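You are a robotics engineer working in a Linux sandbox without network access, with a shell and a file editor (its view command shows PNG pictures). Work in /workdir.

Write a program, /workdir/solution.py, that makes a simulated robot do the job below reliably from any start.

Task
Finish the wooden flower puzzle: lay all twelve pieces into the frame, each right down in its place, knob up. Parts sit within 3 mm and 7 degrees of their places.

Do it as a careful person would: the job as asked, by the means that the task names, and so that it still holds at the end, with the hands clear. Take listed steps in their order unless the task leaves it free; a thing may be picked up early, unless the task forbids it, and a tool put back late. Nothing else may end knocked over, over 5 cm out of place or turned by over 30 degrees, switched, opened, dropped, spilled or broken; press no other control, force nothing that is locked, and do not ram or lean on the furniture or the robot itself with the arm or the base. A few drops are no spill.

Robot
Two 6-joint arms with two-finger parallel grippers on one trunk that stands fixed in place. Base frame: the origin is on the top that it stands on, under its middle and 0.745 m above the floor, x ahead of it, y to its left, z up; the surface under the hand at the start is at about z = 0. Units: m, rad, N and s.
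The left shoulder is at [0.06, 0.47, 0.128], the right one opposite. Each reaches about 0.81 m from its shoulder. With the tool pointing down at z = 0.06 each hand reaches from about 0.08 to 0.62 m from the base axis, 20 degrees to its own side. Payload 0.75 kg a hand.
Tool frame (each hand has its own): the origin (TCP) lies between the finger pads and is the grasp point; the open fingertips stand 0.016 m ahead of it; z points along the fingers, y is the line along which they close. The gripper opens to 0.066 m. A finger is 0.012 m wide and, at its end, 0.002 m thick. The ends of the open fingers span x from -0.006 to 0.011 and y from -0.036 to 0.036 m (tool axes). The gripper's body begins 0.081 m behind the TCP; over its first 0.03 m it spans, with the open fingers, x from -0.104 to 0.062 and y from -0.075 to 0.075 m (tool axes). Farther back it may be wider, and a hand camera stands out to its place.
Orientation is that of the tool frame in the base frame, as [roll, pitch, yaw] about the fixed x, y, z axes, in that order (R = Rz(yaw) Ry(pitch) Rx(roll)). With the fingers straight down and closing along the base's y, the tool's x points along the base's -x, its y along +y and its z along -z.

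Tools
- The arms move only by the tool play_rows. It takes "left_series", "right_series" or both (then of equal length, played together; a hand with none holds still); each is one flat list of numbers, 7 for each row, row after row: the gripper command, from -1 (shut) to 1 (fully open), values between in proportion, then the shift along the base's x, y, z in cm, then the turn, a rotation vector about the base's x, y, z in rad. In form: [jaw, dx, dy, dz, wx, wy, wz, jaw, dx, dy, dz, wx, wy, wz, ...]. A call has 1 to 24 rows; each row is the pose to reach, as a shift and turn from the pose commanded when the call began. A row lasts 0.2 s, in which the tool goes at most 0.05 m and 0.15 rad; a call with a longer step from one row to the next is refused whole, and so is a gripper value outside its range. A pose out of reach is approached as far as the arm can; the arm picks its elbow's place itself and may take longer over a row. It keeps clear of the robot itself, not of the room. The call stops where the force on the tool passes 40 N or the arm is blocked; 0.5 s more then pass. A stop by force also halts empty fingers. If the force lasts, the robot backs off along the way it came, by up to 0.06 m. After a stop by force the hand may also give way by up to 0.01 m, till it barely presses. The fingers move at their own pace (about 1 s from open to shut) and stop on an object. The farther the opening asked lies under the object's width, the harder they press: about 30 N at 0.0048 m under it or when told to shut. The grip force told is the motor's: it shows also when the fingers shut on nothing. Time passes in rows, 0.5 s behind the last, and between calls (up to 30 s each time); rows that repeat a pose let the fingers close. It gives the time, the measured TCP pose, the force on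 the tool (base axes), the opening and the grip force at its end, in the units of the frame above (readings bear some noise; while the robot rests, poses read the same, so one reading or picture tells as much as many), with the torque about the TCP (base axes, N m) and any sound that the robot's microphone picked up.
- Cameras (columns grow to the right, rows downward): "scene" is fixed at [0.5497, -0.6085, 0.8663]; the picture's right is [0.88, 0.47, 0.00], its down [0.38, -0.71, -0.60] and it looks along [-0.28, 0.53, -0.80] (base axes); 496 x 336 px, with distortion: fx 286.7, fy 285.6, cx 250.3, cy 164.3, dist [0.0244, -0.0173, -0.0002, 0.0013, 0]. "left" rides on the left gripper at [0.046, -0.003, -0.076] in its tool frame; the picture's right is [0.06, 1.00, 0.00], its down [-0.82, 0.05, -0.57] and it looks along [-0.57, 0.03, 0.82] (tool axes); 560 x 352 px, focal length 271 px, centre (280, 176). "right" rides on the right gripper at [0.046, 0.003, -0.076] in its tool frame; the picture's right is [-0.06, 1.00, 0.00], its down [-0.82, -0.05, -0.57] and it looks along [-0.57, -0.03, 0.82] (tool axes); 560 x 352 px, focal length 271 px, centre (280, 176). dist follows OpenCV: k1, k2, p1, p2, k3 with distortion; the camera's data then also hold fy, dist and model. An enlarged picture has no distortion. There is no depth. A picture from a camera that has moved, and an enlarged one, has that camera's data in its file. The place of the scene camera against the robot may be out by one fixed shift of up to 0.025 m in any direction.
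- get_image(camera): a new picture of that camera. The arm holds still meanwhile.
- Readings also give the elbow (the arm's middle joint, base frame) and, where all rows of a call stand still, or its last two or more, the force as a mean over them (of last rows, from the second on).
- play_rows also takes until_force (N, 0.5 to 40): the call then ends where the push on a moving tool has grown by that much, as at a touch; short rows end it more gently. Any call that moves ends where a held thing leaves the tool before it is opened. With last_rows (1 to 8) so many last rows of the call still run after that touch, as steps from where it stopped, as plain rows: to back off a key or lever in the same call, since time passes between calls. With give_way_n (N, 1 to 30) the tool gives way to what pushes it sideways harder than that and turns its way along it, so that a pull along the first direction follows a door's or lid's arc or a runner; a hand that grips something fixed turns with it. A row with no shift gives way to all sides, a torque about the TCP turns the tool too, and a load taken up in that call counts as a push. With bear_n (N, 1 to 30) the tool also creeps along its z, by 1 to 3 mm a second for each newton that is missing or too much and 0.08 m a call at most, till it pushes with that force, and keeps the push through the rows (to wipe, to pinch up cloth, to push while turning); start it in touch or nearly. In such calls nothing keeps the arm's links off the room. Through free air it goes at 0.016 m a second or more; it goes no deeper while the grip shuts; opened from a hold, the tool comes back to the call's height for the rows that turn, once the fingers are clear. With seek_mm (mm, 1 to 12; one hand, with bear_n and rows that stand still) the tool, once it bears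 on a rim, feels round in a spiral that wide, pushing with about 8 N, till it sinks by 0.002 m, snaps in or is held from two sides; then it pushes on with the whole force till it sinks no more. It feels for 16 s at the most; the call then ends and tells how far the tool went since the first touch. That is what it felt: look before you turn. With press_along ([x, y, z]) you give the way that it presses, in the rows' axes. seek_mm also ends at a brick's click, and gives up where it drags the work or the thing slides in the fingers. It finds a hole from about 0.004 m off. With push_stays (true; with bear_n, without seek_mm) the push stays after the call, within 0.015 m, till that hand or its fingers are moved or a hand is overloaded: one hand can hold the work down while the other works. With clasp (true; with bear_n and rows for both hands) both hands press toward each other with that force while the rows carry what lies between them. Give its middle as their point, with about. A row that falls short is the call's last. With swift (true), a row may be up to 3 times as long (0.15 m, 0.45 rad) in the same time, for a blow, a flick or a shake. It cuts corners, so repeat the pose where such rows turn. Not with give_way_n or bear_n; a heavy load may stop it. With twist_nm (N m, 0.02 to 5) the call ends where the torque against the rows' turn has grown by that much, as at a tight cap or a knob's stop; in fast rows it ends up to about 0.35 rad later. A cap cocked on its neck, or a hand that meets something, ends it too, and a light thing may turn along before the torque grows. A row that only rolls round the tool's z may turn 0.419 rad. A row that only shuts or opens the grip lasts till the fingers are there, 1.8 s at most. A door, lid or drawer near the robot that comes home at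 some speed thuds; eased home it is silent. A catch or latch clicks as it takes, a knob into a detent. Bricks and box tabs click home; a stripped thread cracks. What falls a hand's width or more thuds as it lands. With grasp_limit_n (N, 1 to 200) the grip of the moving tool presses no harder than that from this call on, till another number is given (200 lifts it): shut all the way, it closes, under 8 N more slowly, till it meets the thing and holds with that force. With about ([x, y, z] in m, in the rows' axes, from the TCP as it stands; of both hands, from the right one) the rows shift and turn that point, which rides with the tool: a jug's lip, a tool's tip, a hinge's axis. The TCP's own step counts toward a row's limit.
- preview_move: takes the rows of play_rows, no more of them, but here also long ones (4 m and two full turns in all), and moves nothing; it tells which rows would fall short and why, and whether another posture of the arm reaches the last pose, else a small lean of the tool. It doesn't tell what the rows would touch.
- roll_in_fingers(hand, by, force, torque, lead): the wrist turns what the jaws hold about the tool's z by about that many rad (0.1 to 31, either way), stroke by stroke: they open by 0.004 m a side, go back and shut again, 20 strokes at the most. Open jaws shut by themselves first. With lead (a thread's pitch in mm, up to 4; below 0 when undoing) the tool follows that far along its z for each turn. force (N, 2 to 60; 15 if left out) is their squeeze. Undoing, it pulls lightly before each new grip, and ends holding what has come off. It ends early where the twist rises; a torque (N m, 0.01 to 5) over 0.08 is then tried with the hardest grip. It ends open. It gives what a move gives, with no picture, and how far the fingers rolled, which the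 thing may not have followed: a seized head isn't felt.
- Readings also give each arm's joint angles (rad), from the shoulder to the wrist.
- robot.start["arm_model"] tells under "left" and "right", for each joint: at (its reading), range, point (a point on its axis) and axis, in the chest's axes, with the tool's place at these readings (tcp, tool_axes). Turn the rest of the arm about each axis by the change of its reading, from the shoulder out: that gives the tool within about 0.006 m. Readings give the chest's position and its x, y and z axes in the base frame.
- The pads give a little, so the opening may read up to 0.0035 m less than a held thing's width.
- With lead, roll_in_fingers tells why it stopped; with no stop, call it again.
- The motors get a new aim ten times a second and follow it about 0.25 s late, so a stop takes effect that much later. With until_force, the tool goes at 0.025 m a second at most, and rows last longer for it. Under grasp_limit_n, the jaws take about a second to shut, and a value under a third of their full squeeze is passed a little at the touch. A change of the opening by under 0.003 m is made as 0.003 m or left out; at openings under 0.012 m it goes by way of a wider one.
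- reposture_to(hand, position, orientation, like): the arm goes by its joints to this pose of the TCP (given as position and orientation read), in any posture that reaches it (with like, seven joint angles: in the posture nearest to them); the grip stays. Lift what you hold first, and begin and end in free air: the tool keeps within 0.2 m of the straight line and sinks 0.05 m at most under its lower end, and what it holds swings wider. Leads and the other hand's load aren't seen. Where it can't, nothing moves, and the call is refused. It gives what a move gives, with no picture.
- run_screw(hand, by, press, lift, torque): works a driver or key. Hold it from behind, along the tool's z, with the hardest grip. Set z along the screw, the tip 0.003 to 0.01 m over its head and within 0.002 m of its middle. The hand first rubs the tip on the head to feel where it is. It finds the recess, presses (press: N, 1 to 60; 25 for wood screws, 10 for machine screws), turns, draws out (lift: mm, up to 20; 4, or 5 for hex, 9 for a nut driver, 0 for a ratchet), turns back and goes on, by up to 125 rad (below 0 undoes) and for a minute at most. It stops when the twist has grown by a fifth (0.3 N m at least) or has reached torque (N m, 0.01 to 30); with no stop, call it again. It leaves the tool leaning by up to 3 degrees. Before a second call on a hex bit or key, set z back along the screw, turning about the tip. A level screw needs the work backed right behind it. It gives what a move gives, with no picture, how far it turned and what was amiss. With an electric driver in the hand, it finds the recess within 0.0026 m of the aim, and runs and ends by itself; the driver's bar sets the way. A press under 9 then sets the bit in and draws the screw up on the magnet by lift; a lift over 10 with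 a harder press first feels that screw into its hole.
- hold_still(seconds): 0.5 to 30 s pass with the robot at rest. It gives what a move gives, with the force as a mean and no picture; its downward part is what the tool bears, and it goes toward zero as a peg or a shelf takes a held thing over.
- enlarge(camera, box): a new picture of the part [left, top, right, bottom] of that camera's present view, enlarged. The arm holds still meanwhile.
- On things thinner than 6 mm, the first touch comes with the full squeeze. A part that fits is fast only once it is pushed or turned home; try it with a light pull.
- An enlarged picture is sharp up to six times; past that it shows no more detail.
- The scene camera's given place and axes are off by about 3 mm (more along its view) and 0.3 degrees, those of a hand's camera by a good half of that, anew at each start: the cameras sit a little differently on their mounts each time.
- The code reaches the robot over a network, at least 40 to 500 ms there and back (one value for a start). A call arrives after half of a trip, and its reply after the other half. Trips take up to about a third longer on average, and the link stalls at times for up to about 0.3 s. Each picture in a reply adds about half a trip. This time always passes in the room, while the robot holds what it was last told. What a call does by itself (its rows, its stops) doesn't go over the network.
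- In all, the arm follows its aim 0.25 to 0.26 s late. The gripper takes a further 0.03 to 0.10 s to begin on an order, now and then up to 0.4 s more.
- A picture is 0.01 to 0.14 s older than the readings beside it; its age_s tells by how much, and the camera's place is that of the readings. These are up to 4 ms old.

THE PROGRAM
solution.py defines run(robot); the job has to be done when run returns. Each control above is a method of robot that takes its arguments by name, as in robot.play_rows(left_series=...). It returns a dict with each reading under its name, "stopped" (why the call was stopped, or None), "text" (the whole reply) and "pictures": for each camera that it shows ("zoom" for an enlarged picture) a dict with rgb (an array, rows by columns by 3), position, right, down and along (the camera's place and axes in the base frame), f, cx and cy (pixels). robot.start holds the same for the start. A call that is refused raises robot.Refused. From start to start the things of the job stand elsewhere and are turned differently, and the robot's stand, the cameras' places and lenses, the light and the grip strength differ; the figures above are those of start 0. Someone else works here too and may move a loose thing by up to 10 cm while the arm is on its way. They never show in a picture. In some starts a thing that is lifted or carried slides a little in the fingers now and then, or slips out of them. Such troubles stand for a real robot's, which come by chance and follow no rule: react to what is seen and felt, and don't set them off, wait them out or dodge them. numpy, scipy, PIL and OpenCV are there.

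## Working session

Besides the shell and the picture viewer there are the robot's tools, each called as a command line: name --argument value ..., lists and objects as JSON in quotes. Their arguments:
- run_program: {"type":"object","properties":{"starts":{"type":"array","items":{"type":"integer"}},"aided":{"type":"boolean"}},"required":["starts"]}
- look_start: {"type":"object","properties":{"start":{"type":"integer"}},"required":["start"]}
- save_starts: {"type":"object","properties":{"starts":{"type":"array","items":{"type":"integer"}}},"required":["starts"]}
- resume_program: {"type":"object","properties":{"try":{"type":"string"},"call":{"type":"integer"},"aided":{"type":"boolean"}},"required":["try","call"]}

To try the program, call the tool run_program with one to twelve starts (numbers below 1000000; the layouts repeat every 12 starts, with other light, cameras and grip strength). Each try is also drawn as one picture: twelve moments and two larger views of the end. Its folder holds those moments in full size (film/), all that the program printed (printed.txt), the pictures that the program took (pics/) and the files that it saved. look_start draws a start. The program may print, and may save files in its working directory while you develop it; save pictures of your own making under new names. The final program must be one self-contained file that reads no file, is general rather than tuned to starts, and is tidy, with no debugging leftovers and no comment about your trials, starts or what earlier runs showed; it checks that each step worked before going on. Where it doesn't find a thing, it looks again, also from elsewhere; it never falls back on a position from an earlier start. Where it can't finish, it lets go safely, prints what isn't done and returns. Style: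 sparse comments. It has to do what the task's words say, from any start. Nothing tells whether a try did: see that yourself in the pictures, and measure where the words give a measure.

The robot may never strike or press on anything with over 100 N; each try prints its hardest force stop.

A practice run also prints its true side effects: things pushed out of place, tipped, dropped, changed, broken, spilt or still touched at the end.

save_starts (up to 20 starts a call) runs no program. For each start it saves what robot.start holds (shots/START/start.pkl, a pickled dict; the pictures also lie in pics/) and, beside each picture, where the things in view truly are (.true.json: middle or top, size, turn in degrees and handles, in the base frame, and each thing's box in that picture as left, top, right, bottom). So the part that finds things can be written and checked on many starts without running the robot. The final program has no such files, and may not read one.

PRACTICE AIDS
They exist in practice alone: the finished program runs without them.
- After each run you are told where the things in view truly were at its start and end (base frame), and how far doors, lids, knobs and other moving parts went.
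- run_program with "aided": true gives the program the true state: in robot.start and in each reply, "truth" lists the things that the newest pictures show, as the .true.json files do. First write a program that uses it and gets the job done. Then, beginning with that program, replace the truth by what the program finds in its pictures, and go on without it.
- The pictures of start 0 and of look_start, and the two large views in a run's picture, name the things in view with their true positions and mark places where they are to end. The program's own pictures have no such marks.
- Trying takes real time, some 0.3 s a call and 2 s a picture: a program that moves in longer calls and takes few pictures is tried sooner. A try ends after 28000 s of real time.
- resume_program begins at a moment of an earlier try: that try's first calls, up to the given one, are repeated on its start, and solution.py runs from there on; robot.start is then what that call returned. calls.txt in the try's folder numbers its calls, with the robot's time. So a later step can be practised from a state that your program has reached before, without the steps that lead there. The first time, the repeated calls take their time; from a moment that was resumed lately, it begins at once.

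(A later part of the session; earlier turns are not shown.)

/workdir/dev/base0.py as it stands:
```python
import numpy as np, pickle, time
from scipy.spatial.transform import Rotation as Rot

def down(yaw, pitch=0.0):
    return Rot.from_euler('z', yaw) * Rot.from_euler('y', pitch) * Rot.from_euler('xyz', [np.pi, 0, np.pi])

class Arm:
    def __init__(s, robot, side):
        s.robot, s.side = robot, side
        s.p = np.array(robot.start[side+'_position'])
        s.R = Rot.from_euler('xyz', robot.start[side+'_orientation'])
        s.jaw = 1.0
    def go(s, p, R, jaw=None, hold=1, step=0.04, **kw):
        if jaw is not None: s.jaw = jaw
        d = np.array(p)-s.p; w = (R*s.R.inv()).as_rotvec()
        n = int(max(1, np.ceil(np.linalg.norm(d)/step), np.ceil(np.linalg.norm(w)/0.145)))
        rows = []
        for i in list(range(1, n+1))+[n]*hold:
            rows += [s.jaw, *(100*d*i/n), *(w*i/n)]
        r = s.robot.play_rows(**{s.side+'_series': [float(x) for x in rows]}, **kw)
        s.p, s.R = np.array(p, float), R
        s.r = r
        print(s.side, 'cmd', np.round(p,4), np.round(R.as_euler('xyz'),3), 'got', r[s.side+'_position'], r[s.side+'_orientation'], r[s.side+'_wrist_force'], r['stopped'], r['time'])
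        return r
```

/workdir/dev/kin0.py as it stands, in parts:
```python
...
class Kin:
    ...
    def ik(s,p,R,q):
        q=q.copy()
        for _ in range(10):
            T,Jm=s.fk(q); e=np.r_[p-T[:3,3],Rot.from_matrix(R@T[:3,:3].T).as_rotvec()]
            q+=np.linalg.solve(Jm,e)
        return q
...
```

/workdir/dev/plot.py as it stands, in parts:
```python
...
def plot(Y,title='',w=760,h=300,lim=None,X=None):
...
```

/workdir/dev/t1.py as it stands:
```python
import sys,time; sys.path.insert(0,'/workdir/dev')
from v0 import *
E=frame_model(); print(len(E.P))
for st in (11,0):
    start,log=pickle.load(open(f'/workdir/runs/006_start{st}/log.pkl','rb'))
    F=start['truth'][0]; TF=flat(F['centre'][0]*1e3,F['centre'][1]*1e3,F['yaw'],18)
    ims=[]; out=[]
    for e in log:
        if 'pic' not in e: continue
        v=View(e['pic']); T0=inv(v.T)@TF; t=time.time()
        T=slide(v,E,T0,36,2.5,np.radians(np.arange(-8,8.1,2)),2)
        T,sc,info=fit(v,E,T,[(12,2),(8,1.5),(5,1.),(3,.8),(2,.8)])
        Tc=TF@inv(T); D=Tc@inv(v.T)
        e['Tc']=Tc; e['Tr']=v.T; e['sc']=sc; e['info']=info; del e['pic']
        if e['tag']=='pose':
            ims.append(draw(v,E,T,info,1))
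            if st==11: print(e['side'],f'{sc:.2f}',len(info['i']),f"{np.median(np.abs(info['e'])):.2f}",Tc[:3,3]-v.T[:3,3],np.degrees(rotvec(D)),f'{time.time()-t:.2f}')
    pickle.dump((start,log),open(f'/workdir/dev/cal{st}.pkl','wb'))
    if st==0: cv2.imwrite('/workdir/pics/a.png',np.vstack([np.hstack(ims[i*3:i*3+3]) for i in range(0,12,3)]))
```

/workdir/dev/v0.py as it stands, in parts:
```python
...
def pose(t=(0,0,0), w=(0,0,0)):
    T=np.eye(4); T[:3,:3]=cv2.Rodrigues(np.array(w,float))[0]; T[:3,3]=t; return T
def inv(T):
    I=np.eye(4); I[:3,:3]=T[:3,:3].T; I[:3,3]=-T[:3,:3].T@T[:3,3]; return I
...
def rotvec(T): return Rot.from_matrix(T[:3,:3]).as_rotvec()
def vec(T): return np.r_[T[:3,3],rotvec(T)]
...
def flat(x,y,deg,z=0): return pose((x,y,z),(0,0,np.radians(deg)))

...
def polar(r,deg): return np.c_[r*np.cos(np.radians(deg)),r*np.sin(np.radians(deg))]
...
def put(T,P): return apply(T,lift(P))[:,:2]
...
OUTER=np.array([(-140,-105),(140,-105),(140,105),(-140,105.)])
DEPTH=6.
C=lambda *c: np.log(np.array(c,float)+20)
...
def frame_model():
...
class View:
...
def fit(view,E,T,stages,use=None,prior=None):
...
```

View /workdir/pics/a.png

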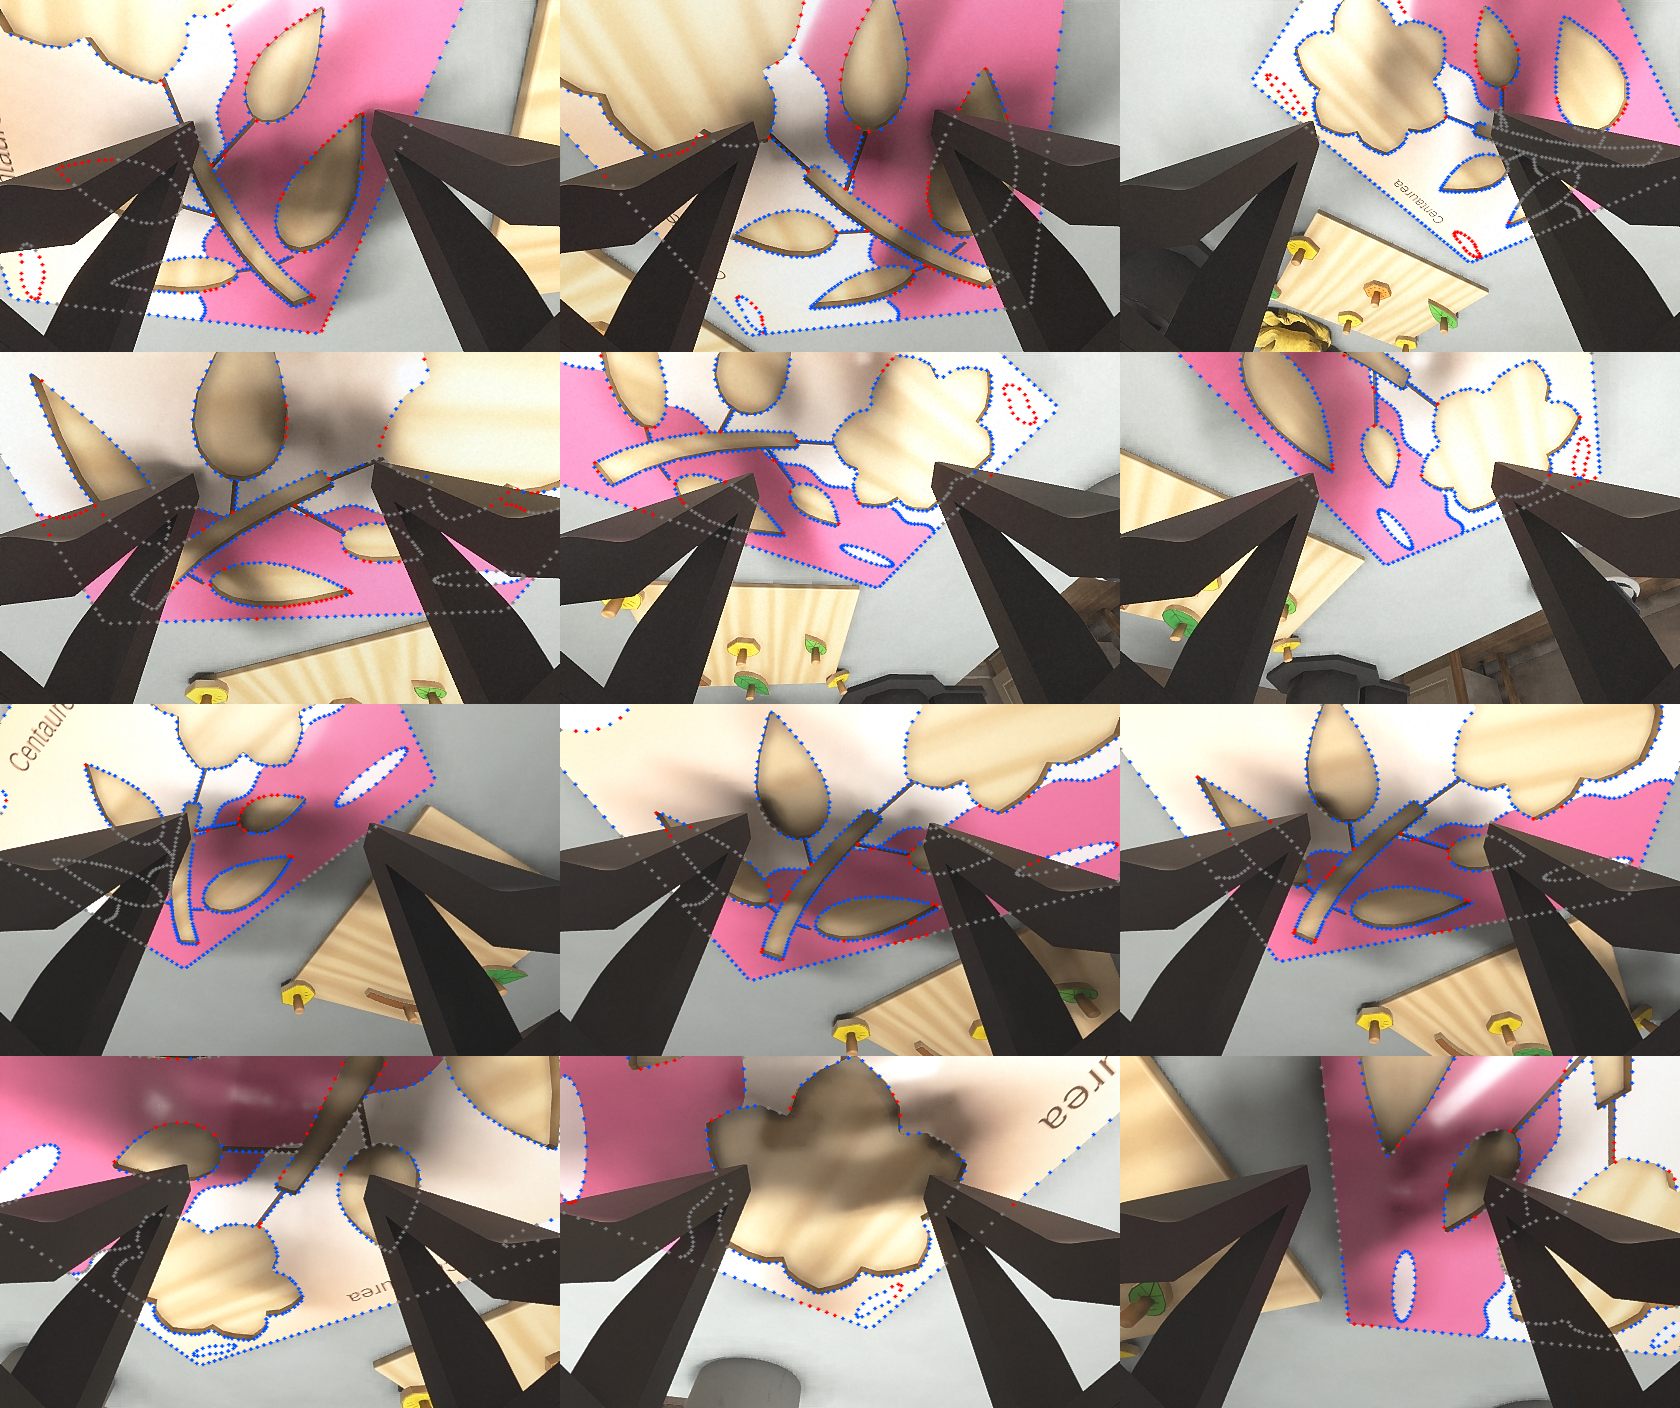

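```bash
cd /workdir; cat > dev/t2.py <<'EOF'
import sys,time; sys.path.insert(0,'/workdir/dev')
import v0
from v0 import *
data=[]
for st in (11,0):
    start,log=pickle.load(open(f'/workdir/runs/006_start{st}/log.pkl','rb'))
    _,cal=pickle.load(open(f'/workdir/dev/cal{st}.pkl','rb'))
    F=start['truth'][0]; TF=flat(F['centre'][0]*1e3,F['centre'][1]*1e3,F['yaw'],18)
    for e,c in zip(log,cal):
        if e['tag']=='pose': data.append((View(e['pic']),inv(c['Tc'])@TF))
for D in (3.5,4,4.5,5,5.5,6,7):
    v0.DEPTH=D; E=frame_model(); sc=[];ee=[]
    for v,T in data[::2]:
        T,s,info=fit(v,E,T,[(3,.8),(2,.8),(2,.8)]); sc.append(s); ee.append(np.median(np.abs(info['e'])))
    print(D,np.mean(sc).round(4),np.mean(ee).round(3))
EOF
python3 dev/t2.py
cat > dev/t3.py <<'EOF'
import sys,time; sys.path.insert(0,'/workdir/dev')
from v0 import *
from kin0 import Kin,J
from scipy.optimize import least_squares
for st in (11,0):
    start,log=pickle.load(open(f'/workdir/dev/cal{st}.pkl','rb'))
    for side in ('right','left'):
        K=Kin(start,side); L=[e for e in log if e['side']==side and 'Tc' in e and e['sc']>.45 and e['tag']=='pose']
        for e in L:
            e['q']=np.array(e['r'][side+'_joint angles'])[J]
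            T=np.eye(4); T[:3,:3]=Rot.from_euler('xyz',e['r'][side+'_orientation']).as_matrix(); T[:3,3]=np.array(e['r'][side+'_position'])*1e3; e['Tt']=T
            e['M']=inv(T)@e['Tr']
        print(st,side,'mount',vec(L[0]['M']))
        for e in L:
            Tt=e['Tc']@inv(e['M']); print(e['q'],Tt[:3,3]-e['Tt'][:3,3],np.degrees(rotvec(Tt@inv(e['Tt']))),np.degrees(rotvec(inv(e['Tt'])@Tt))) if st==0 or side=='right' else 0
EOF
python3 dev/t3.py
```

```text
3.5 0.5874 0.305
4 0.6181 0.284
4.5 0.6495 0.241
5 0.669 0.198
5.5 0.6694 0.185
6 0.6572 0.187
7 0.6337 0.21
11 right mount [ 47.66   1.89 -76.33  -0.47  -0.5    1.57]
[1.06 0.86 0.77 0.07 1.52 1.06] [ 9.22 -4.39 -6.64] [-4.03 -2.11 -2.53] [ 3.84 -2.17  2.76]
[ 1.1   0.79  0.94 -0.03  1.44  1.6 ] [ 9.07 -5.69 -4.88] [-3.45 -2.47 -2.33] [ 1.94 -3.75  2.38]
[ 1.17  0.71  0.81 -0.02  1.72  2.16] [ 8.49 -4.6  -4.99] [-3.46 -2.79 -2.87] [-0.24 -4.21  3.19]
[ 1.11  0.62  1.11 -0.07  1.5   2.6 ] [ 7.88 -5.93 -3.68] [-3.44 -2.65 -2.32] [-2.1  -3.67  2.52]
[ 1.1   0.53  1.4  -0.06  1.26  2.12] [ 8.87 -6.88 -3.91] [-3.35 -2.43 -1.81] [-0.1  -4.11  1.87]
[1.02 1.   0.27 0.01 1.89 1.63] [  1.72 -12.96 -23.3 ] [-6.71  0.09 -3.83] [ 5.53 -3.68  3.94]
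[1.05 0.37 1.68 0.02 1.03 1.16] [ 8.45 -5.85 -4.48] [-3.45 -1.79 -1.29] [ 3.22 -2.27  1.13]
[ 1.08  0.67  0.89 -0.04  1.62  0.69] [ 9.09 -2.11 -4.62] [-3.75 -2.42 -2.85] [ 4.38 -0.67  2.89]
[ 1.17  0.37  1.41 -0.02  1.3   0.3 ] [ 9.2  -2.23 -5.73] [-3.53 -2.38 -2.16] [4.22 1.21 1.88]
[ 1.    0.62  1.25  0.    1.22 -0.39] [ 6.68 -2.81 -4.63] [-3.88 -1.94 -1.97] [2.7  3.49 1.78]
[ 1.03  0.48  1.26  0.06  1.38 -0.86] [ 5.74 -1.63 -5.81] [-4.02 -2.2  -2.21] [1.   4.46 2.25]
[ 1.03  0.64  0.94  0.07  1.55 -1.36] [ 5.14 -1.82 -5.99] [-3.94 -2.21 -2.63] [-1.16  4.3   2.74]
[ 1.07  0.37  1.72 -0.01  1.03 -1.81] [ 5.26 -5.51 -4.48] [-3.35 -2.11 -1.38] [-2.73  2.92  1.28]
[ 0.99  0.38  1.38  0.1   1.37 -1.18] [ 5.12 -2.25 -5.38] [-4.15 -2.02 -2.1 ] [-0.36  4.51  2.29]
[ 1.03  0.64  0.94  0.03  1.52 -0.36] [ 6.93 -1.08 -6.  ] [-3.94 -2.14 -2.75] [2.93 3.46 2.65]
[1.04 0.75 1.01 0.   1.31 0.4 ] [ 8.37 -3.62 -5.64] [-3.72 -1.99 -2.17] [4.3  0.58 1.92]
[ 1.01  0.58  1.25 -0.1   1.3   1.13] [ 8.4  -4.5  -3.31] [-3.35 -2.11 -1.97] [ 3.29 -2.39  1.74]
11 left mount [ 46.95  -3.15 -75.82  -0.49  -0.46   1.46]
0 right mount [ 47.38   3.75 -76.    -0.47  -0.5    1.57]
[1.08 0.84 0.82 0.07 1.49 1.08] [ 2.46 -9.17  3.98] [ 0.53  4.31 -2.7 ] [-0.71  4.25  2.75]
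[ 1.12  0.77  0.99 -0.02  1.42  1.62] [ 1.32 -9.24  2.67] [ 0.46  4.13 -3.3 ] [1.65 3.94 3.14]
[ 1.2   0.68  0.86 -0.02  1.71  2.19] [ 0.72 -8.46  3.44] [ 0.16  4.05 -2.44] [3.47 2.5  2.03]
[ 1.13  0.59  1.16 -0.07  1.47  2.63] [-0.61 -7.01  2.29] [ 0.37  3.87 -3.31] [4.15 0.64 2.91]
[ 1.13  0.51  1.44 -0.05  1.24  2.15] [-0.53 -7.61  2.36] [ 0.3   3.84 -4.03] [3.35 2.37 3.78]
[1.04 1.01 0.24 0.01 1.9  1.64] [  1.34 -10.52   2.94] [ 0.73  3.91 -1.21] [1.58 3.66 1.17]
[1.08 0.36 1.68 0.02 1.04 1.17] [ 0.47 -8.07  2.39] [ 0.47  3.94 -4.25] [-0.05  3.75  4.44]
[ 1.1   0.68  0.86 -0.04  1.65  0.69] [ 1.72 -9.52  2.64] [ 0.44  4.25 -2.47] [-2.1   3.88  2.2 ]
[ 1.19  0.38  1.39 -0.02  1.32  0.29] [ 2.11 -8.88  2.03] [-0.02  4.34 -3.26] [-3.19  2.72  3.45]
[ 1.02  0.61  1.26 -0.01  1.23 -0.38] [ 2.91 -8.81  2.44] [ 0.58  4.12 -3.68] [-4.01  0.19  3.84]
[ 1.06  0.47  1.26  0.04  1.39 -0.85] [ 2.56 -7.38  2.84] [ 0.5   4.2  -2.98] [-3.66 -1.86  3.16]
[ 1.05  0.64  0.94  0.07  1.54 -1.36] [ 3.31 -7.1   3.37] [ 0.44  4.09 -2.38] [-2.23 -3.32  2.55]
[ 1.11  0.36  1.72 -0.02  1.04 -1.79] [ 1.9  -5.63  1.93] [ 0.04  3.62 -4.41] [-0.89 -3.46  4.44]
[ 1.02  0.36  1.39  0.1   1.37 -1.17] [ 1.93 -5.95  3.52] [ 0.56  4.13 -2.99] [-2.81 -2.86  3.2 ]
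[ 1.06  0.64  0.94  0.02  1.52 -0.35] [ 3.   -8.58  2.39] [ 0.42  4.27 -2.49] [-4.15  0.24  2.71]
[ 1.07  0.74  1.02 -0.01  1.31  0.41] [ 3.08 -9.85  2.58] [ 0.56  4.33 -3.17] [-2.87  3.01  3.44]
[ 1.03  0.57  1.24 -0.09  1.31  1.13] [ 0.42 -8.89  1.36] [ 0.54  3.98 -3.69] [0.1  4.12 3.57]
0 left mount [ 47.01  -2.13 -75.66  -0.49  -0.46   1.46]
[0.96 0.7  0.95 0.06 1.51 0.96] [-1.09 -1.54  2.92] [-1.72  1.04  1.03] [ 1.77  1.02 -0.96]
[1.11 0.63 0.94 0.04 1.67 1.6 ] [-2.02 -0.94  2.79] [-1.48  1.31  0.86] [ 0.72  1.93 -0.64]
[ 1.09  1.09  0.25 -0.01  1.84  1.95] [-1.55 -2.4   2.92] [-1.45  1.3   0.47] [-0.05  1.97 -0.38]
[ 1.09  1.08  0.25 -0.01  1.88  2.08] [-1.39 -2.84  3.24] [-1.44  1.29  0.42] [-0.31  1.93 -0.3 ]
[1.13 0.86 0.82 0.04 1.47 1.64] [-2.08 -1.14  3.19] [-1.39  1.35  1.09] [ 0.6   1.87 -1.04]
[1.   0.68 1.19 0.1  1.28 0.98] [-0.82 -1.59  3.11] [-1.63  1.05  1.45] [ 1.74  0.99 -1.35]
[1.04 0.9  0.71 0.03 1.6  0.55] [-1.14 -1.63  2.98] [-1.66  1.09  0.99] [ 2.05  0.18 -0.84]
[ 1.04  0.96  0.62 -0.03  1.57  0.05] [-1.05 -1.83  2.55] [-1.8   1.04  0.89] [ 1.86 -0.9  -0.91]
[ 1.03  0.66  1.18 -0.    1.31 -0.47] [-0.76 -2.15  2.45] [-1.84  1.12  1.29] [ 1.26 -1.76 -1.28]
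[ 1.08  0.65  1.11  0.04  1.51 -0.92] [-1.23 -2.52  2.41] [-1.77  1.19  1.25] [ 0.41 -2.24 -0.95]
[ 1.08  0.81  0.87 -0.02  1.5  -1.42] [-1.5  -2.44  2.42] [-1.84  1.36  1.  ] [-0.63 -2.23 -0.93]
[ 1.22  0.76  1.01 -0.01  1.41 -1.78] [-2.43 -2.18  2.74] [-1.61  1.55  1.26] [-1.37 -1.81 -1.2 ]
[ 1.07  0.56  1.35 -0.1   1.31 -2.39] [-2.28 -2.21  1.86] [-1.66  1.4   1.38] [-2.02 -0.9  -1.31]
[ 1.06  0.74  1.   -0.05  1.47 -1.69] [-1.52 -2.7   2.25] [-1.83  1.35  1.12] [-1.15 -2.01 -1.02]
[ 1.2   0.56  1.07 -0.03  1.52 -0.81] [-1.97 -1.63  2.19] [-1.71  1.48  0.92] [ 0.64 -2.16 -0.92]
[ 1.05  0.56  1.04  0.05  1.62 -0.21] [-1.37 -2.    2.59] [-1.78  1.1   0.96] [ 1.66 -1.41 -0.74]
[1.12 0.47 1.5  0.02 1.23 0.61] [-1.32 -1.07  2.5 ] [-1.54  1.08  1.54] [ 1.94  0.23 -1.44]
```

```bash
cd /workdir; sed -i 's/^DEPTH=6\./DEPTH=5.4/' dev/v0.py; python3 dev/t1.py >/dev/null; cat > dev/t3.py <<'EOF'
import sys,time; sys.path.insert(0,'/workdir/dev')
from v0 import *
from kin0 import Kin,J
from scipy.optimize import least_squares
def fk(K,q):
    T=K.fk(q)[0].copy(); T[:3,3]*=1e3; return T
for st in (11,0):
    start,log=pickle.load(open(f'/workdir/dev/cal{st}.pkl','rb'))
    F=start['truth'][0]; TF=flat(F['centre'][0]*1e3,F['centre'][1]*1e3,F['yaw'],18)
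    for side in ('right','left'):
        K=Kin(start,side); A=[e for e in log if e['side']==side and 'Tc' in e and e['sc']>.45]
        for e in A:
            e['q']=np.array(e['r'][side+'_joint angles'])[J]
            T=np.eye(4); T[:3,:3]=Rot.from_euler('xyz',e['r'][side+'_orientation']).as_matrix(); T[:3,3]=np.array(e['r'][side+'_position'])*1e3; e['Tt']=T
            e['M']=inv(T)@e['Tr']
        M=pose(*np.split(np.mean([vec(e['M']) for e in A],0),2))
        print(st,side,'mount',vec(M),np.std([vec(e['M'])*[1,1,1,1e3,1e3,1e3] for e in A],0), 'fk-read',np.std([vec(inv(fk(K,e['q']))@e['Tt'])*[1,1,1,1e3,1e3,1e3] for e in A],0))
        L=[e for e in A if e['tag']=='pose' and e['q'][2]>.3]
        def res1(x,e):
            q=e['q']; D=fk(K,q+x[:6])@inv(fk(K,q))
            Tt=pose(x[12:15],(0,0,x[15]))@D@e['Tr']@pose(x[6:9],x[9:12])@inv(M)
            Tm=e['Tc']@inv(M)
            return np.r_[Tm[:3,3]-Tt[:3,3],rotvec(Tm@inv(Tt))*1e3]
        W=np.array([1/.3]*3+[1/2.]*3)
        s=least_squares(lambda x:np.r_[np.concatenate([res1(x,e)*W for e in L]),x/np.r_[[.1]*6,[2]*3,[.005]*3,[5]*3,.01]],np.zeros(16),x_scale=np.r_[[.01]*6,[1]*3,[.005]*3,[1]*3,.01])
        print(' dq mrad',s.x[:6]*1e3,'mount',s.x[6:9],s.x[9:12]*1e3,'world',s.x[12:15],s.x[15]*1e3)
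        print(' rms',np.std([res1(s.x,e) for e in L],0))
        if side=='right' and st==11:
            for e in A: print(e['tag'],e['q'],res1(s.x,e))
EOF
python3 dev/t3.py
```

```text
11 right mount [ 47.16   2.05 -76.17  -0.47  -0.5    1.57] [0.44 0.78 0.22 1.45 1.26 0.7 ] fk-read [0.31 0.3  0.33 1.17 0.85 1.11]
 dq mrad [  9.76  10.61  10.34 -65.04  18.15  67.05] mount [0.3  2.47 0.84] [ 2.19 -1.73 -1.26] world [3.1  3.13 2.16] 6.707585267468946
 rms [0.58 0.4  0.49 1.32 1.71 2.23]
pose [1.06 0.86 0.77 0.07 1.52 1.06] [ 0.64 -0.01 -0.    0.53 -0.73  0.77]
pose [ 1.1   0.79  0.94 -0.03  1.44  1.6 ] [ 0.35 -0.29 -0.18  1.69 -1.36  0.15]
pose [ 1.17  0.71  0.81 -0.02  1.72  2.16] [-0.76  0.34 -0.76 -0.88  2.34  4.36]
pose [ 1.11  0.62  1.11 -0.07  1.5   2.6 ] [ 0.03  0.23 -0.33 -1.66  1.5   0.87]
pose [ 1.1   0.53  1.4  -0.06  1.26  2.12] [ 0.28 -0.26 -0.54 -0.18 -1.22 -2.52]
pose [1.02 1.   0.27 0.01 1.89 1.63] [ -6.36  -9.39 -17.73 -50.04  36.35   0.46]
pose [1.05 0.37 1.68 0.02 1.03 1.16] [ 0.31 -0.12  0.17  0.71 -4.58 -2.9 ]
pose [ 1.08  0.67  0.89 -0.04  1.62  0.69] [-0.54  0.33 -0.06 -0.91  1.76  1.99]
pose [ 1.17  0.37  1.41 -0.02  1.3   0.3 ] [-0.69 -0.   -1.03 -2.8   1.38 -0.21]
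pose [ 1.    0.62  1.25  0.    1.22 -0.39] [ 0.67 -0.42  0.84 -1.41 -1.81 -2.92]
pose [ 1.03  0.48  1.26  0.06  1.38 -0.86] [-0.61  0.68  0.21 -2.06 -0.97  0.08]
pose [ 1.03  0.64  0.94  0.07  1.55 -1.36] [-0.16  0.2   0.48  0.81  0.2   2.35]
pose [ 1.07  0.37  1.72 -0.01  1.03 -1.81] [ 1.2  -0.68 -0.23 -1.99 -1.61 -4.9 ]
pose [ 0.99  0.38  1.38  0.1   1.37 -1.18] [-0.58  0.66  0.68 -0.25 -1.51 -0.06]
pose [ 1.03  0.64  0.94  0.03  1.52 -0.36] [-0.43  0.21  0.24 -0.58  0.39  1.15]
pose [1.04 0.75 1.01 0.   1.31 0.4 ] [ 0.67 -0.66  0.19 -0.17 -1.42  0.36]
pose [ 1.01  0.58  1.25 -0.1   1.3   1.13] [-0.38 -0.21  0.33  1.98 -1.9   0.97]
step [ 1.05  0.56  1.38 -0.03  1.18  1.18] [ 0.58 -0.46 -0.15 -1.91 -3.88 -0.88]
step [ 1.05  0.56  1.38 -0.02  1.18  1.18] [ 0.56 -0.48 -0.15 -1.16 -2.8  -1.21]
step [ 1.05  0.56  1.38 -0.02  1.18  1.18] [ 0.61 -0.29 -0.12 -1.99 -3.62 -1.34]
step [ 1.05  0.56  1.38 -0.02  1.19  1.18] [ 0.6  -0.21 -0.1  -1.82 -3.53 -0.71]
step [ 1.05  0.56  1.38 -0.02  1.19  1.18] [ 0.56 -0.25 -0.08 -2.57 -3.57 -1.06]
step [ 1.05  0.56  1.38 -0.02  1.19  1.18] [ 0.68 -0.39 -0.16 -2.53 -3.49 -0.85]
step [ 1.05  0.56  1.39 -0.02  1.18  1.18] [ 0.51 -0.55  0.02 -1.71 -3.08 -1.71]
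step [ 1.06  0.55  1.4  -0.02  1.18  1.19] [ 0.64 -0.41  0.01 -1.67 -1.69 -2.87]
step [ 1.06  0.55  1.4  -0.02  1.17  1.2 ] [ 0.59 -0.35  0.12 -1.38 -0.79 -2.98]
step [ 1.06  0.55  1.41 -0.02  1.18  1.19] [ 0.41 -0.29  0.11 -1.36 -1.97 -1.45]
step [ 1.06  0.55  1.4  -0.02  1.18  1.19] [ 0.47  0.01  0.07 -1.14 -1.7  -1.65]
step [ 1.06  0.56  1.38 -0.02  1.19  1.19] [ 0.49 -0.21  0.19 -1.05 -1.08 -1.73]
step [ 1.07  0.57  1.36 -0.02  1.2   1.19] [ 0.56 -0.3  -0.01 -2.18 -0.97 -2.84]
step [ 1.07  0.57  1.36 -0.02  1.2   1.19] [ 0.57 -0.43 -0.07 -2.32 -1.05 -3.69]
step [ 1.07  0.56  1.37 -0.02  1.18  1.19] [ 0.41 -0.18  0.28 -1.62 -1.31 -2.89]
step [ 1.07  0.56  1.39 -0.02  1.18  1.19] [ 0.77 -0.2   0.12 -1.48 -1.83 -2.69]
step [ 1.07  0.55  1.4  -0.02  1.17  1.18] [ 0.55 -0.47  0.03 -1.22 -1.66 -1.92]
step [ 1.07  0.54  1.42 -0.02  1.16  1.18] [ 0.56 -0.1   0.03 -1.53 -1.73 -2.49]
step [ 1.06  0.55  1.41 -0.02  1.18  1.18] [ 0.34 -0.15  0.24 -1.74 -1.04 -2.75]
step [ 1.06  0.55  1.4  -0.02  1.19  1.18] [ 0.43 -0.13  0.17 -1.73 -1.12 -1.85]
step [ 1.06  0.55  1.4  -0.02  1.19  1.18] [ 0.25 -0.26  0.11 -1.59 -0.89 -2.63]
step [ 1.06  0.55  1.4  -0.02  1.2   1.18] [ 0.14 -0.02 -0.04 -0.99 -1.49 -1.96]
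step [ 1.06  0.55  1.39 -0.02  1.2   1.18] [ 0.34 -0.18  0.17 -0.77 -0.97 -1.68]
step [ 1.06  0.55  1.39 -0.02  1.19  1.18] [ 0.46 -0.2  -0.07 -1.6  -2.22 -3.1 ]
step [ 1.06  0.55  1.4  -0.02  1.18  1.18] [ 0.52 -0.1   0.09 -1.45 -1.67 -3.14]
step [ 1.07  0.55  1.4  -0.02  1.17  1.18] [ 0.42 -0.25  0.02 -1.46 -1.51 -2.82]
step [ 1.07  0.55  1.4  -0.02  1.17  1.18] [ 0.47 -0.29  0.2  -1.75 -1.42 -3.39]
step [ 1.06  0.55  1.4  -0.02  1.18  1.18] [ 0.55 -0.19 -0.2  -1.78 -2.1  -2.36]
11 left mount [ 46.27  -3.01 -75.81  -0.49  -0.46   1.46] [0.71 0.58 0.15 1.54 1.83 0.84] fk-read [0.29 0.25 0.34 1.03 1.24 1.03]
 dq mrad [  0.63   3.57   1.09   3.78  -7.29 111.91] mount [ 1.04 -1.99  0.06] [ 1.64  0.39 -0.45] world [-0.07  1.31  1.79] 0.4388955331797267
 rms [0.29 0.17 0.19 1.01 1.41 1.02]
0 right mount [ 46.94   3.58 -76.23  -0.47  -0.5    1.58] [0.73 0.48 0.15 0.72 0.67 0.61] fk-read [0.32 0.29 0.32 0.98 0.86 0.94]
 dq mrad [-31.55  -2.31  -3.4   67.6   32.5   14.98] mount [-1.5   0.51 -1.19] [2.09 0.77 1.21] world [ 1.62 -2.31 -1.08] 2.158796940271213
 rms [0.13 0.14 0.16 0.55 0.52 0.46]
0 left mount [ 46.75  -2.76 -75.7   -0.49  -0.46   1.46] [0.47 0.65 0.18 0.57 0.84 0.73] fk-read [0.28 0.27 0.31 1.31 0.82 0.87]
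 dq mrad [ -4.04  -3.42   1.6   34.31 -13.09  11.43] mount [ 0.53  0.24 -0.3 ] [-2.31  1.21  0.59] world [1.12 2.86 0.77] -1.3742047953089227
 rms [0.09 0.09 0.12 0.48 0.52 0.66]
```

```bash
cd /workdir; (cat dev/base0.py | sed 's/^        print(s.side.*$//'; sed -n '3,23p' dev/kin0.py) > solution.py; cat >> solution.py <<'EOF'

def run(robot):
    log = []
    arms = {s: Arm(robot, s) for s in ('left','right')}
    def rec(a, tag, qc, r):
        log.append(dict(tag=tag, side=a.side, qc=qc.copy(), r={k:v for k,v in r.items() if k not in ('truth','pictures')}))
    for side, other, sg in (('right','left',-1),('left','right',1)):
        a, o = arms[side], arms[other]
        K = Kin(robot.start, side)
        o.go([0.28,-sg*0.42,0.22], down(0,0))
        r = a.go([0.33, sg*0.02, 0.11], down(0,0))
        q0 = K.ik(a.p, a.R.as_matrix(), np.array(r[side+'_joint angles'])[J])
        rec(a,'hold',q0,r)
        for i in range(8): rec(a,'hold',q0,robot.hold_still(seconds=0.5 if i<6 else 5))
        def rows(qs):
            out=[]
            for q in qs:
                T=K.fk(q)[0]; R=Rot.from_matrix(T[:3,:3])
                out+=[1,*(100*(T[:3,3]-a.p)),*(R*a.R.inv()).as_rotvec()]
            a.p,a.R=T[:3,3],R
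            return robot.play_rows(**{side+'_series':[float(x) for x in out]})
        sgn=np.array([1,1,-1,1,1,1])
        seq=list(range(2,36,2))+[34,34,34]+list(range(32,-22,-2))+[-20,-20]+list(np.arange(-14,12,4))+list(np.arange(10.5,16,.5))+[-20,-20,-20,20,20,20,0,0,0]
        for d in seq:
            q=q0+sgn*d*1e-3; rec(a,'step',q,rows([q]))
        for off in (0,1,2,3,0,-2):
            qc=q0+sgn*off*1e-3
            amp=np.array([20,30,30,15,15,15])*1e-3
            qs=[qc+sgn*amp*k*(-1)**i for i,k in enumerate(np.linspace(1,.1,8)) for _ in range(2)]+[qc]
            rec(a,'dither',qc,rows(qs)); rec(a,'dither',qc,rows([qc]))
        a.go([0.3, sg*0.1, 0.2], down(0,0))
    pickle.dump((robot.start, log), open('log.pkl','wb'))
EOF
python3 - <<'EOF'
import json,sys; sys.path.insert(0,'/workdir/dev')
from v0 import *
kn={'large':(-31,-73),'long':(-98,-6),'broad':(-42,26),'small':(29,-40),'brown':(-62,-34),'orange':(72,36)}
for s in range(12):
    t=json.load(open(f'/workdir/shots/{s}/pics/000_scene.true.json'))['things']; F=t[0]; TF=flat(F['centre'][0]*1e3,F['centre'][1]*1e3,F['yaw'])
    d=lambda p:np.array([np.hypot(p[0]-60,p[1]-470),np.hypot(p[0]-60,p[1]+470)]).round().astype(int)
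    print(s,' '.join(f"{k}{d(put(TF,np.array([v]))[0])[0 if k in('large','small','brown') else 1]}/{d(put(TF,np.array([v]))[0])[1 if k in('large','small','brown') else 0]}" for k,v in kn.items()),'petals',[tuple(int(v) for v in d(p)) for p in put(TF,polar(38.5,22+60*np.arange(6))+[72,36])])
EOF
```

```text
0 large525/591 long546/619 broad498/598 small501/548 brown574/561 orange468/530 petals [(522, 453), (559, 430), (568, 447), (541, 486), (504, 507), (493, 491)]
1 large500/538 long628/477 broad596/541 small569/501 brown491/583 orange511/642 petals [(681, 495), (667, 534), (629, 550), (604, 530), (619, 491), (658, 473)]
2 large503/614 long602/596 broad541/594 small503/555 brown553/600 orange467/559 petals [(563, 438), (594, 432), (591, 463), (557, 498), (524, 503), (528, 474)]
3 large645/459 long475/559 broad531/551 small642/524 brown597/470 orange609/601 petals [(612, 643), (574, 641), (564, 607), (593, 574), (630, 577), (639, 612)]
4 large409/613 long700/394 broad662/457 small478/570 brown404/656 orange568/554 petals [(592, 546), (580, 585), (543, 606), (516, 591), (529, 553), (568, 529)]
5 large511/507 long598/477 broad568/541 small579/472 brown496/553 orange486/647 petals [(686, 472), (669, 510), (631, 524), (609, 503), (627, 464), (666, 448)]
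6 large599/461 long502/508 broad549/510 small605/518 brown550/486 orange605/577 petals [(593, 636), (554, 641), (538, 612), (562, 576), (600, 569), (615, 600)]
7 large498/517 long607/465 broad575/530 small566/479 brown484/562 orange490/635 petals [(674, 474), (658, 512), (619, 528), (597, 508), (615, 470), (653, 452)]
8 large618/472 long469/544 broad531/519 small599/540 brown575/474 orange620/540 petals [(542, 657), (507, 650), (507, 614), (542, 584), (574, 593), (574, 630)]
9 large657/495 long490/574 broad552/559 small647/563 brown610/496 orange643/599 petals [(606, 680), (570, 672), (564, 636), (595, 607), (630, 616), (635, 653)]
10 large496/514 long602/465 broad568/530 small564/474 brown483/558 orange480/634 petals [(673, 463), (657, 501), (619, 519), (596, 500), (613, 462), (652, 442)]
11 large500/513 long603/468 broad570/532 small567/475 brown486/558 orange484/637 petals [(676, 467), (660, 506), (622, 522), (599, 503), (617, 464), (655, 445)]
```

run_program --starts '[11,3]'

```text
start 11: the program crashed; ended at 4 s after 2 calls; force stops 0; side effects: none; picture: runs/007_start11/film.png
truly, at the start (base frame, m): puzzle frame middle [0.323, -0.021, 0.009], turned -88.0 degrees; yellow petal piece middle [0.434, 0.188, 0.022], turned 40.0 degrees; yellow petal piece middle [0.35, 0.204, 0.022], turned -160.0 degrees; yellow petal piece middle [0.256, 0.4, 0.022], turned 30.0 degrees; yellow petal piece middle [0.433, -0.367, 0.022], turned -127.0 degrees; yellow petal piece middle [0.36, -0.424, 0.022], turned -28.0 degrees; yellow petal piece middle [0.16, -0.356, 0.014], turned -159.0 degrees; orange middle piece middle [0.353, -0.252, 0.022], turned -79.0 degrees; large leaf piece middle [0.321, 0.283, 0.022], turned 8.0 degrees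; long leaf piece middle [0.433, -0.271, 0.022], turned -114.0 degrees; broad leaf piece middle [0.277, -0.385, 0.022], turned 111.0 degrees; small leaf piece middle [0.162, 0.29, 0.014], turned -82.0 degrees; brown stalk piece middle [0.399, 0.346, 0.022], turned -93.0 degrees; puzzle parts board middle [0.35, 0.275, 0.004], turned -90.0 degrees; puzzle pieces board middle [0.355, -0.322, 0.004], turned -89.0 degrees
truly, at the end (base frame, m): puzzle frame middle [0.323, -0.021, 0.009], turned -88.0 degrees; yellow petal piece middle [0.434, 0.188, 0.022], turned 40.0 degrees; yellow petal piece middle [0.35, 0.204, 0.022], turned -160.0 degrees; yellow petal piece middle [0.256, 0.4, 0.022], turned 30.0 degrees; yellow petal piece middle [0.433, -0.367, 0.022], turned -127.0 degrees; yellow petal piece middle [0.36, -0.424, 0.022], turned -28.0 degrees; orange middle piece middle [0.353, -0.252, 0.022], turned -79.0 degrees; large leaf piece middle [0.321, 0.283, 0.022], turned 8.0 degrees; long leaf piece middle [0.433, -0.271, 0.022], turned -114.0 degrees; broad leaf piece middle [0.277, -0.385, 0.022], turned 111.0 degrees; brown stalk piece middle [0.399, 0.346, 0.022], turned -93.0 degrees; puzzle parts board middle [0.35, 0.275, 0.004], turned -90.0 degrees; puzzle pieces board middle [0.355, -0.322, 0.004], turned -89.0 degrees
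Traceback (most recent call last):
  File "solution.py", line 58, in run
    rec(a,'hold',q0,r)
    ~~~^^^^^^^^^^^^^^^
  File "solution.py", line 51, in rec
    log.append(dict(tag=tag, side=a.side, qc=qc.copy(), r={k:v for k,v in r.items() if k not in ('truth','pictures')}))
                                             ^^^^^^^
AttributeError: 'NoneType' object has no attribute 'copy'

start 3: the program crashed; ended at 4 s after 2 calls; force stops 0; side effects: none; picture: runs/007_start3/film.png
truly, at the start (base frame, m): puzzle frame middle [0.371, -0.035, 0.009], turned 3.0 degrees; yellow petal piece middle [0.452, 0.213, 0.022], turned -3.0 degrees; yellow petal piece middle [0.348, 0.29, 0.022], turned 151.0 degrees; yellow petal piece middle [0.26, 0.369, 0.022], turned 91.0 degrees; yellow petal piece middle [0.419, -0.411, 0.022], turned 96.0 degrees; yellow petal piece middle [0.352, -0.34, 0.022], turned -3.0 degrees; yellow petal piece middle [0.233, -0.268, 0.022], turned 97.0 degrees; orange middle piece middle [0.327, -0.213, 0.022], turned 139.0 degrees; large leaf piece middle [0.342, 0.411, 0.02], turned 129.0 degrees; long leaf piece middle [0.438, -0.287, 0.022], turned -37.0 degrees; broad leaf piece middle [0.206, -0.358, 0.018], turned 46.0 degrees; small leaf piece middle [0.243, 0.273, 0.022], turned -112.0 degrees; brown stalk piece middle [0.462, 0.348, 0.021], turned -126.0 degrees; puzzle pieces board middle [0.346, -0.305, 0.004], turned -88.0 degrees; puzzle parts board middle [0.335, 0.279, 0.004], turned -90.0 degrees
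truly, at the end (base frame, m): puzzle frame middle [0.371, -0.035, 0.009], turned 3.0 degrees; yellow petal piece middle [0.452, 0.213, 0.022], turned -3.0 degrees; yellow petal piece middle [0.348, 0.29, 0.022], turned 151.0 degrees; yellow petal piece middle [0.419, -0.411, 0.022], turned 96.0 degrees; yellow petal piece middle [0.352, -0.34, 0.022], turned -3.0 degrees; yellow petal piece middle [0.233, -0.268, 0.022], turned 97.0 degrees; orange middle piece middle [0.327, -0.213, 0.022], turned 139.0 degrees; large leaf piece middle [0.342, 0.411, 0.02], turned 129.0 degrees; long leaf piece middle [0.438, -0.287, 0.022], turned -37.0 degrees; broad leaf piece middle [0.206, -0.358, 0.018], turned 46.0 degrees; brown stalk piece middle [0.462, 0.348, 0.021], turned -126.0 degrees; puzzle parts board middle [0.335, 0.279, 0.004], turned -90.0 degrees; puzzle pieces board middle [0.346, -0.305, 0.004], turned -88.0 degrees
Traceback (most recent call last):
  File "solution.py", line 58, in run
    rec(a,'hold',q0,r)
    ~~~^^^^^^^^^^^^^^^
  File "solution.py", line 51, in rec
    log.append(dict(tag=tag, side=a.side, qc=qc.copy(), r={k:v for k,v in r.items() if k not in ('truth','pictures')}))
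                                             ^^^^^^^
AttributeError: 'NoneType' object has no attribute 'copy'
```

```bash
cd /workdir; sed -i 's/^            q+=np.linalg.solve(Jm,e)$/            q+=np.linalg.solve(Jm,e)\n        return q/' solution.py; grep -n -A2 'linalg.solve' solution.py
```

```text
45:            q+=np.linalg.solve(Jm,e)
46-        return q
47-
```

run_program --starts '[11,3]' --aided true

```text
start 11: the program ran to its end; ended at 228 s after 198 calls; force stops 0; side effects: none; picture: runs/008_start11/film.png
truly, at the start (base frame, m): puzzle frame middle [0.323, -0.021, 0.009], turned -88.0 degrees; yellow petal piece middle [0.434, 0.188, 0.022], turned 40.0 degrees; yellow petal piece middle [0.35, 0.204, 0.022], turned -160.0 degrees; yellow petal piece middle [0.256, 0.4, 0.022], turned 30.0 degrees; yellow petal piece middle [0.433, -0.367, 0.022], turned -127.0 degrees; yellow petal piece middle [0.36, -0.424, 0.022], turned -28.0 degrees; yellow petal piece middle [0.16, -0.356, 0.014], turned -159.0 degrees; orange middle piece middle [0.353, -0.252, 0.022], turned -79.0 degrees; large leaf piece middle [0.321, 0.283, 0.022], turned 8.0 degrees; long leaf piece middle [0.433, -0.271, 0.022], turned -114.0 degrees; broad leaf piece middle [0.277, -0.385, 0.022], turned 111.0 degrees; small leaf piece middle [0.162, 0.29, 0.014], turned -82.0 degrees; brown stalk piece middle [0.399, 0.346, 0.022], turned -93.0 degrees; puzzle parts board middle [0.35, 0.275, 0.004], turned -90.0 degrees; puzzle pieces board middle [0.355, -0.322, 0.004], turned -89.0 degrees
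truly, at the end (base frame, m): puzzle frame middle [0.323, -0.021, 0.009], turned -88.0 degrees; yellow petal piece middle [0.434, 0.188, 0.022], turned 40.0 degrees; yellow petal piece middle [0.35, 0.204, 0.022], turned -160.0 degrees; yellow petal piece middle [0.256, 0.4, 0.022], turned 30.0 degrees; yellow petal piece middle [0.433, -0.367, 0.022], turned -127.0 degrees; yellow petal piece middle [0.36, -0.424, 0.022], turned -28.0 degrees; yellow petal piece middle [0.16, -0.356, 0.014], turned -159.0 degrees; orange middle piece middle [0.353, -0.252, 0.022], turned -79.0 degrees; large leaf piece middle [0.321, 0.283, 0.022], turned 8.0 degrees; long leaf piece middle [0.433, -0.271, 0.022], turned -114.0 degrees; broad leaf piece middle [0.277, -0.385, 0.022], turned 111.0 degrees; small leaf piece middle [0.162, 0.29, 0.014], turned -82.0 degrees; brown stalk piece middle [0.399, 0.346, 0.022], turned -93.0 degrees; puzzle pieces board middle [0.355, -0.322, 0.004], turned -89.0 degrees; yellow t-shirt middle [0.305, -0.586, 0.028], its own corners (two of the hem, then the upper outer ends) [[0.242, -0.568, 0.002], [0.271, -0.655, 0.002], [0.301, -0.682, 0.001], [0.261, -0.504, 0.001]], the middle of its top edge [0.405, -0.607, 0.002], 20% lying open; puzzle parts board middle [0.35, 0.275, 0.004], turned -90.0 degrees

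start 3: the program ran to its end; ended at 237 s after 198 calls; force stops 0; side effects: none; picture: runs/008_start3/film.png
truly, at the start (base frame, m): puzzle frame middle [0.371, -0.035, 0.009], turned 3.0 degrees; yellow petal piece middle [0.452, 0.213, 0.022], turned -3.0 degrees; yellow petal piece middle [0.348, 0.29, 0.022], turned 151.0 degrees; yellow petal piece middle [0.26, 0.369, 0.022], turned 91.0 degrees; yellow petal piece middle [0.419, -0.411, 0.022], turned 96.0 degrees; yellow petal piece middle [0.352, -0.34, 0.022], turned -3.0 degrees; yellow petal piece middle [0.233, -0.268, 0.022], turned 97.0 degrees; orange middle piece middle [0.327, -0.213, 0.022], turned 139.0 degrees; large leaf piece middle [0.342, 0.411, 0.02], turned 129.0 degrees; long leaf piece middle [0.438, -0.287, 0.022], turned -37.0 degrees; broad leaf piece middle [0.206, -0.358, 0.018], turned 46.0 degrees; small leaf piece middle [0.243, 0.273, 0.022], turned -112.0 degrees; brown stalk piece middle [0.462, 0.348, 0.021], turned -126.0 degrees; puzzle pieces board middle [0.346, -0.305, 0.004], turned -88.0 degrees; puzzle parts board middle [0.335, 0.279, 0.004], turned -90.0 degrees
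truly, at the end (base frame, m): puzzle frame middle [0.371, -0.035, 0.009], turned 3.0 degrees; yellow petal piece middle [0.452, 0.213, 0.022], turned -3.0 degrees; yellow petal piece middle [0.348, 0.29, 0.022], turned 151.0 degrees; yellow petal piece middle [0.26, 0.369, 0.022], turned 91.0 degrees; yellow petal piece middle [0.419, -0.411, 0.022], turned 96.0 degrees; yellow petal piece middle [0.352, -0.34, 0.022], turned -3.0 degrees; yellow petal piece middle [0.233, -0.268, 0.022], turned 97.0 degrees; orange middle piece middle [0.327, -0.213, 0.022], turned 139.0 degrees; large leaf piece middle [0.342, 0.411, 0.02], turned 129.0 degrees; long leaf piece middle [0.438, -0.287, 0.022], turned -37.0 degrees; broad leaf piece middle [0.206, -0.358, 0.018], turned 46.0 degrees; small leaf piece middle [0.243, 0.273, 0.022], turned -112.0 degrees; brown stalk piece middle [0.462, 0.348, 0.021], turned -126.0 degrees; yellow t-shirt middle [0.305, -0.586, 0.028], its own corners (two of the hem, then the upper outer ends) [[0.242, -0.568, 0.002], [0.271, -0.655, 0.002], [0.301, -0.682, 0.001], [0.261, -0.504, 0.001]], the middle of its top edge [0.405, -0.607, 0.002], 20% lying open; puzzle pieces board middle [0.346, -0.305, 0.004], turned -88.0 degrees; puzzle parts board middle [0.335, 0.279, 0.004], turned -90.0 degrees
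```

```bash
cd /workdir; cat > dev/t4.py <<'EOF'
import sys; sys.path.insert(0,'/workdir/dev')
from kin0 import *; from plot import *
cols=[]
for st,side in ((11,'right'),(3,'left')):
    start,log=pickle.load(open(f'/workdir/runs/008_start{st}/log.pkl','rb'))
    K=Kin(start,side); L=[e for e in log if e['side']==side]
    Q=np.array([np.array(e['r'][side+'_joint angles'])[J] for e in L])*1e3; C=np.array([e['qc'] for e in L])*1e3
    P=np.array([e['r'][side+'_position'] for e in L])*1e3
    print([e['r']['time'] for e in L[:12]]); print((P-P[0])[:9].T); print((P-P[0])[-12:].T); print((C-Q)[-12:].T)
    cols.append(np.vstack([plot(np.c_[C[:,j]-C[0,j],Q[:,j]-C[0,j]],f'{side} joint {j+1}',h=230) for j in range(6)]))
cv2.imwrite('/workdir/pics/a.png',np.hstack(cols))
EOF
python3 dev/t4.py
```

```text
[3.6, 4.7, 5.7, 6.8, 7.9, 9.0, 10.1, 15.7, 21.2, 22.1, 22.9, 23.7]
[[0.  0.3 0.3 0.3 0.3 0.6 0.6 0.4 0.4]
 [0.  0.5 0.7 0.9 1.  1.4 1.6 2.  2.4]
 [0.  0.3 0.4 0.4 0.5 0.4 0.4 0.5 0.4]]
[[ 1.3  1.3  0.9  0.9 -0.1 -0.1 -1.5 -1.5  0.4  0.4  2.6  2.5]
 [ 4.6  4.5  5.4  5.4  4.5  4.5  4.1  4.1  3.4  3.5  3.7  3.7]
 [-3.2 -3.2 -3.  -3.  -4.5 -4.4 -3.3 -3.3 -1.9 -1.9 -2.8 -2.8]]
[[ -0.72  -0.72   0.28   0.28  -0.72  -0.72  -1.72  -1.72  -0.72  -0.72   0.28   0.28]
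 [  1.35   1.35   2.35   2.35   3.35   3.35   8.35   8.35   5.35   5.35   3.35   3.35]
 [-13.99 -13.99 -14.99 -14.99 -19.99 -19.99 -22.99 -22.99 -15.99 -13.99 -15.99 -15.99]
 [  2.66   2.66   3.66   3.66   2.66   2.66   3.66   3.66   3.66   3.66   1.66   1.66]
 [  7.86   7.86  10.86  10.86   7.86   7.86   7.86   7.86   0.86   0.86   9.86   9.86]
 [ -0.6   -0.6   -0.6   -0.6    1.4    1.4   -4.6   -4.6    1.4    1.4   -0.6   -0.6 ]]
[123.4, 124.5, 125.7, 126.8, 127.9, 129.0, 130.2, 135.8, 141.4, 142.3, 143.1, 144.0]
[[ 0.   0.1  0.1  0.2  0.2  0.3  0.3  0.5  0.5]
 [ 0.  -0.2 -0.3 -0.4 -0.5 -0.6 -0.7 -1.3 -1.6]
 [ 0.   0.2  0.2  0.3  0.3  0.5  0.5  0.5  0.5]]
[[ 2.1  2.1 -0.1  0.   1.   0.9 -0.2 -0.2  3.4  3.3  3.   3. ]
 [-2.1 -2.1 -2.  -2.  -3.6 -3.6 -3.1 -3.1 -2.5 -2.5 -1.7 -1.7]
 [-1.7 -1.6 -3.  -2.9 -1.9 -2.  -3.2 -3.2 -2.7 -2.7 -2.5 -2.4]]
[[  0.1    0.1   -1.9   -1.9   -0.9   -0.9    0.1    0.1    0.1    0.1    0.1    0.1 ]
 [  9.48   9.48   8.48   8.48   9.48   9.48   9.48   9.48   6.48   6.48   5.48   5.48]
 [-27.18 -29.18 -30.18 -30.18 -28.18 -28.18 -30.18 -30.18 -26.18 -26.18 -25.18 -25.18]
 [  2.76   2.76   4.76   4.76   2.76   2.76   0.76   0.76   3.76   3.76   0.76   0.76]
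 [ 14.8   14.8   10.8   10.8   18.8   18.8   15.8   15.8   16.8   16.8   12.8   12.8 ]
 [ -1.8   -1.8   -0.8   -0.8    0.2    0.2    1.2    1.2    1.2    1.2    2.2    2.2 ]]
```

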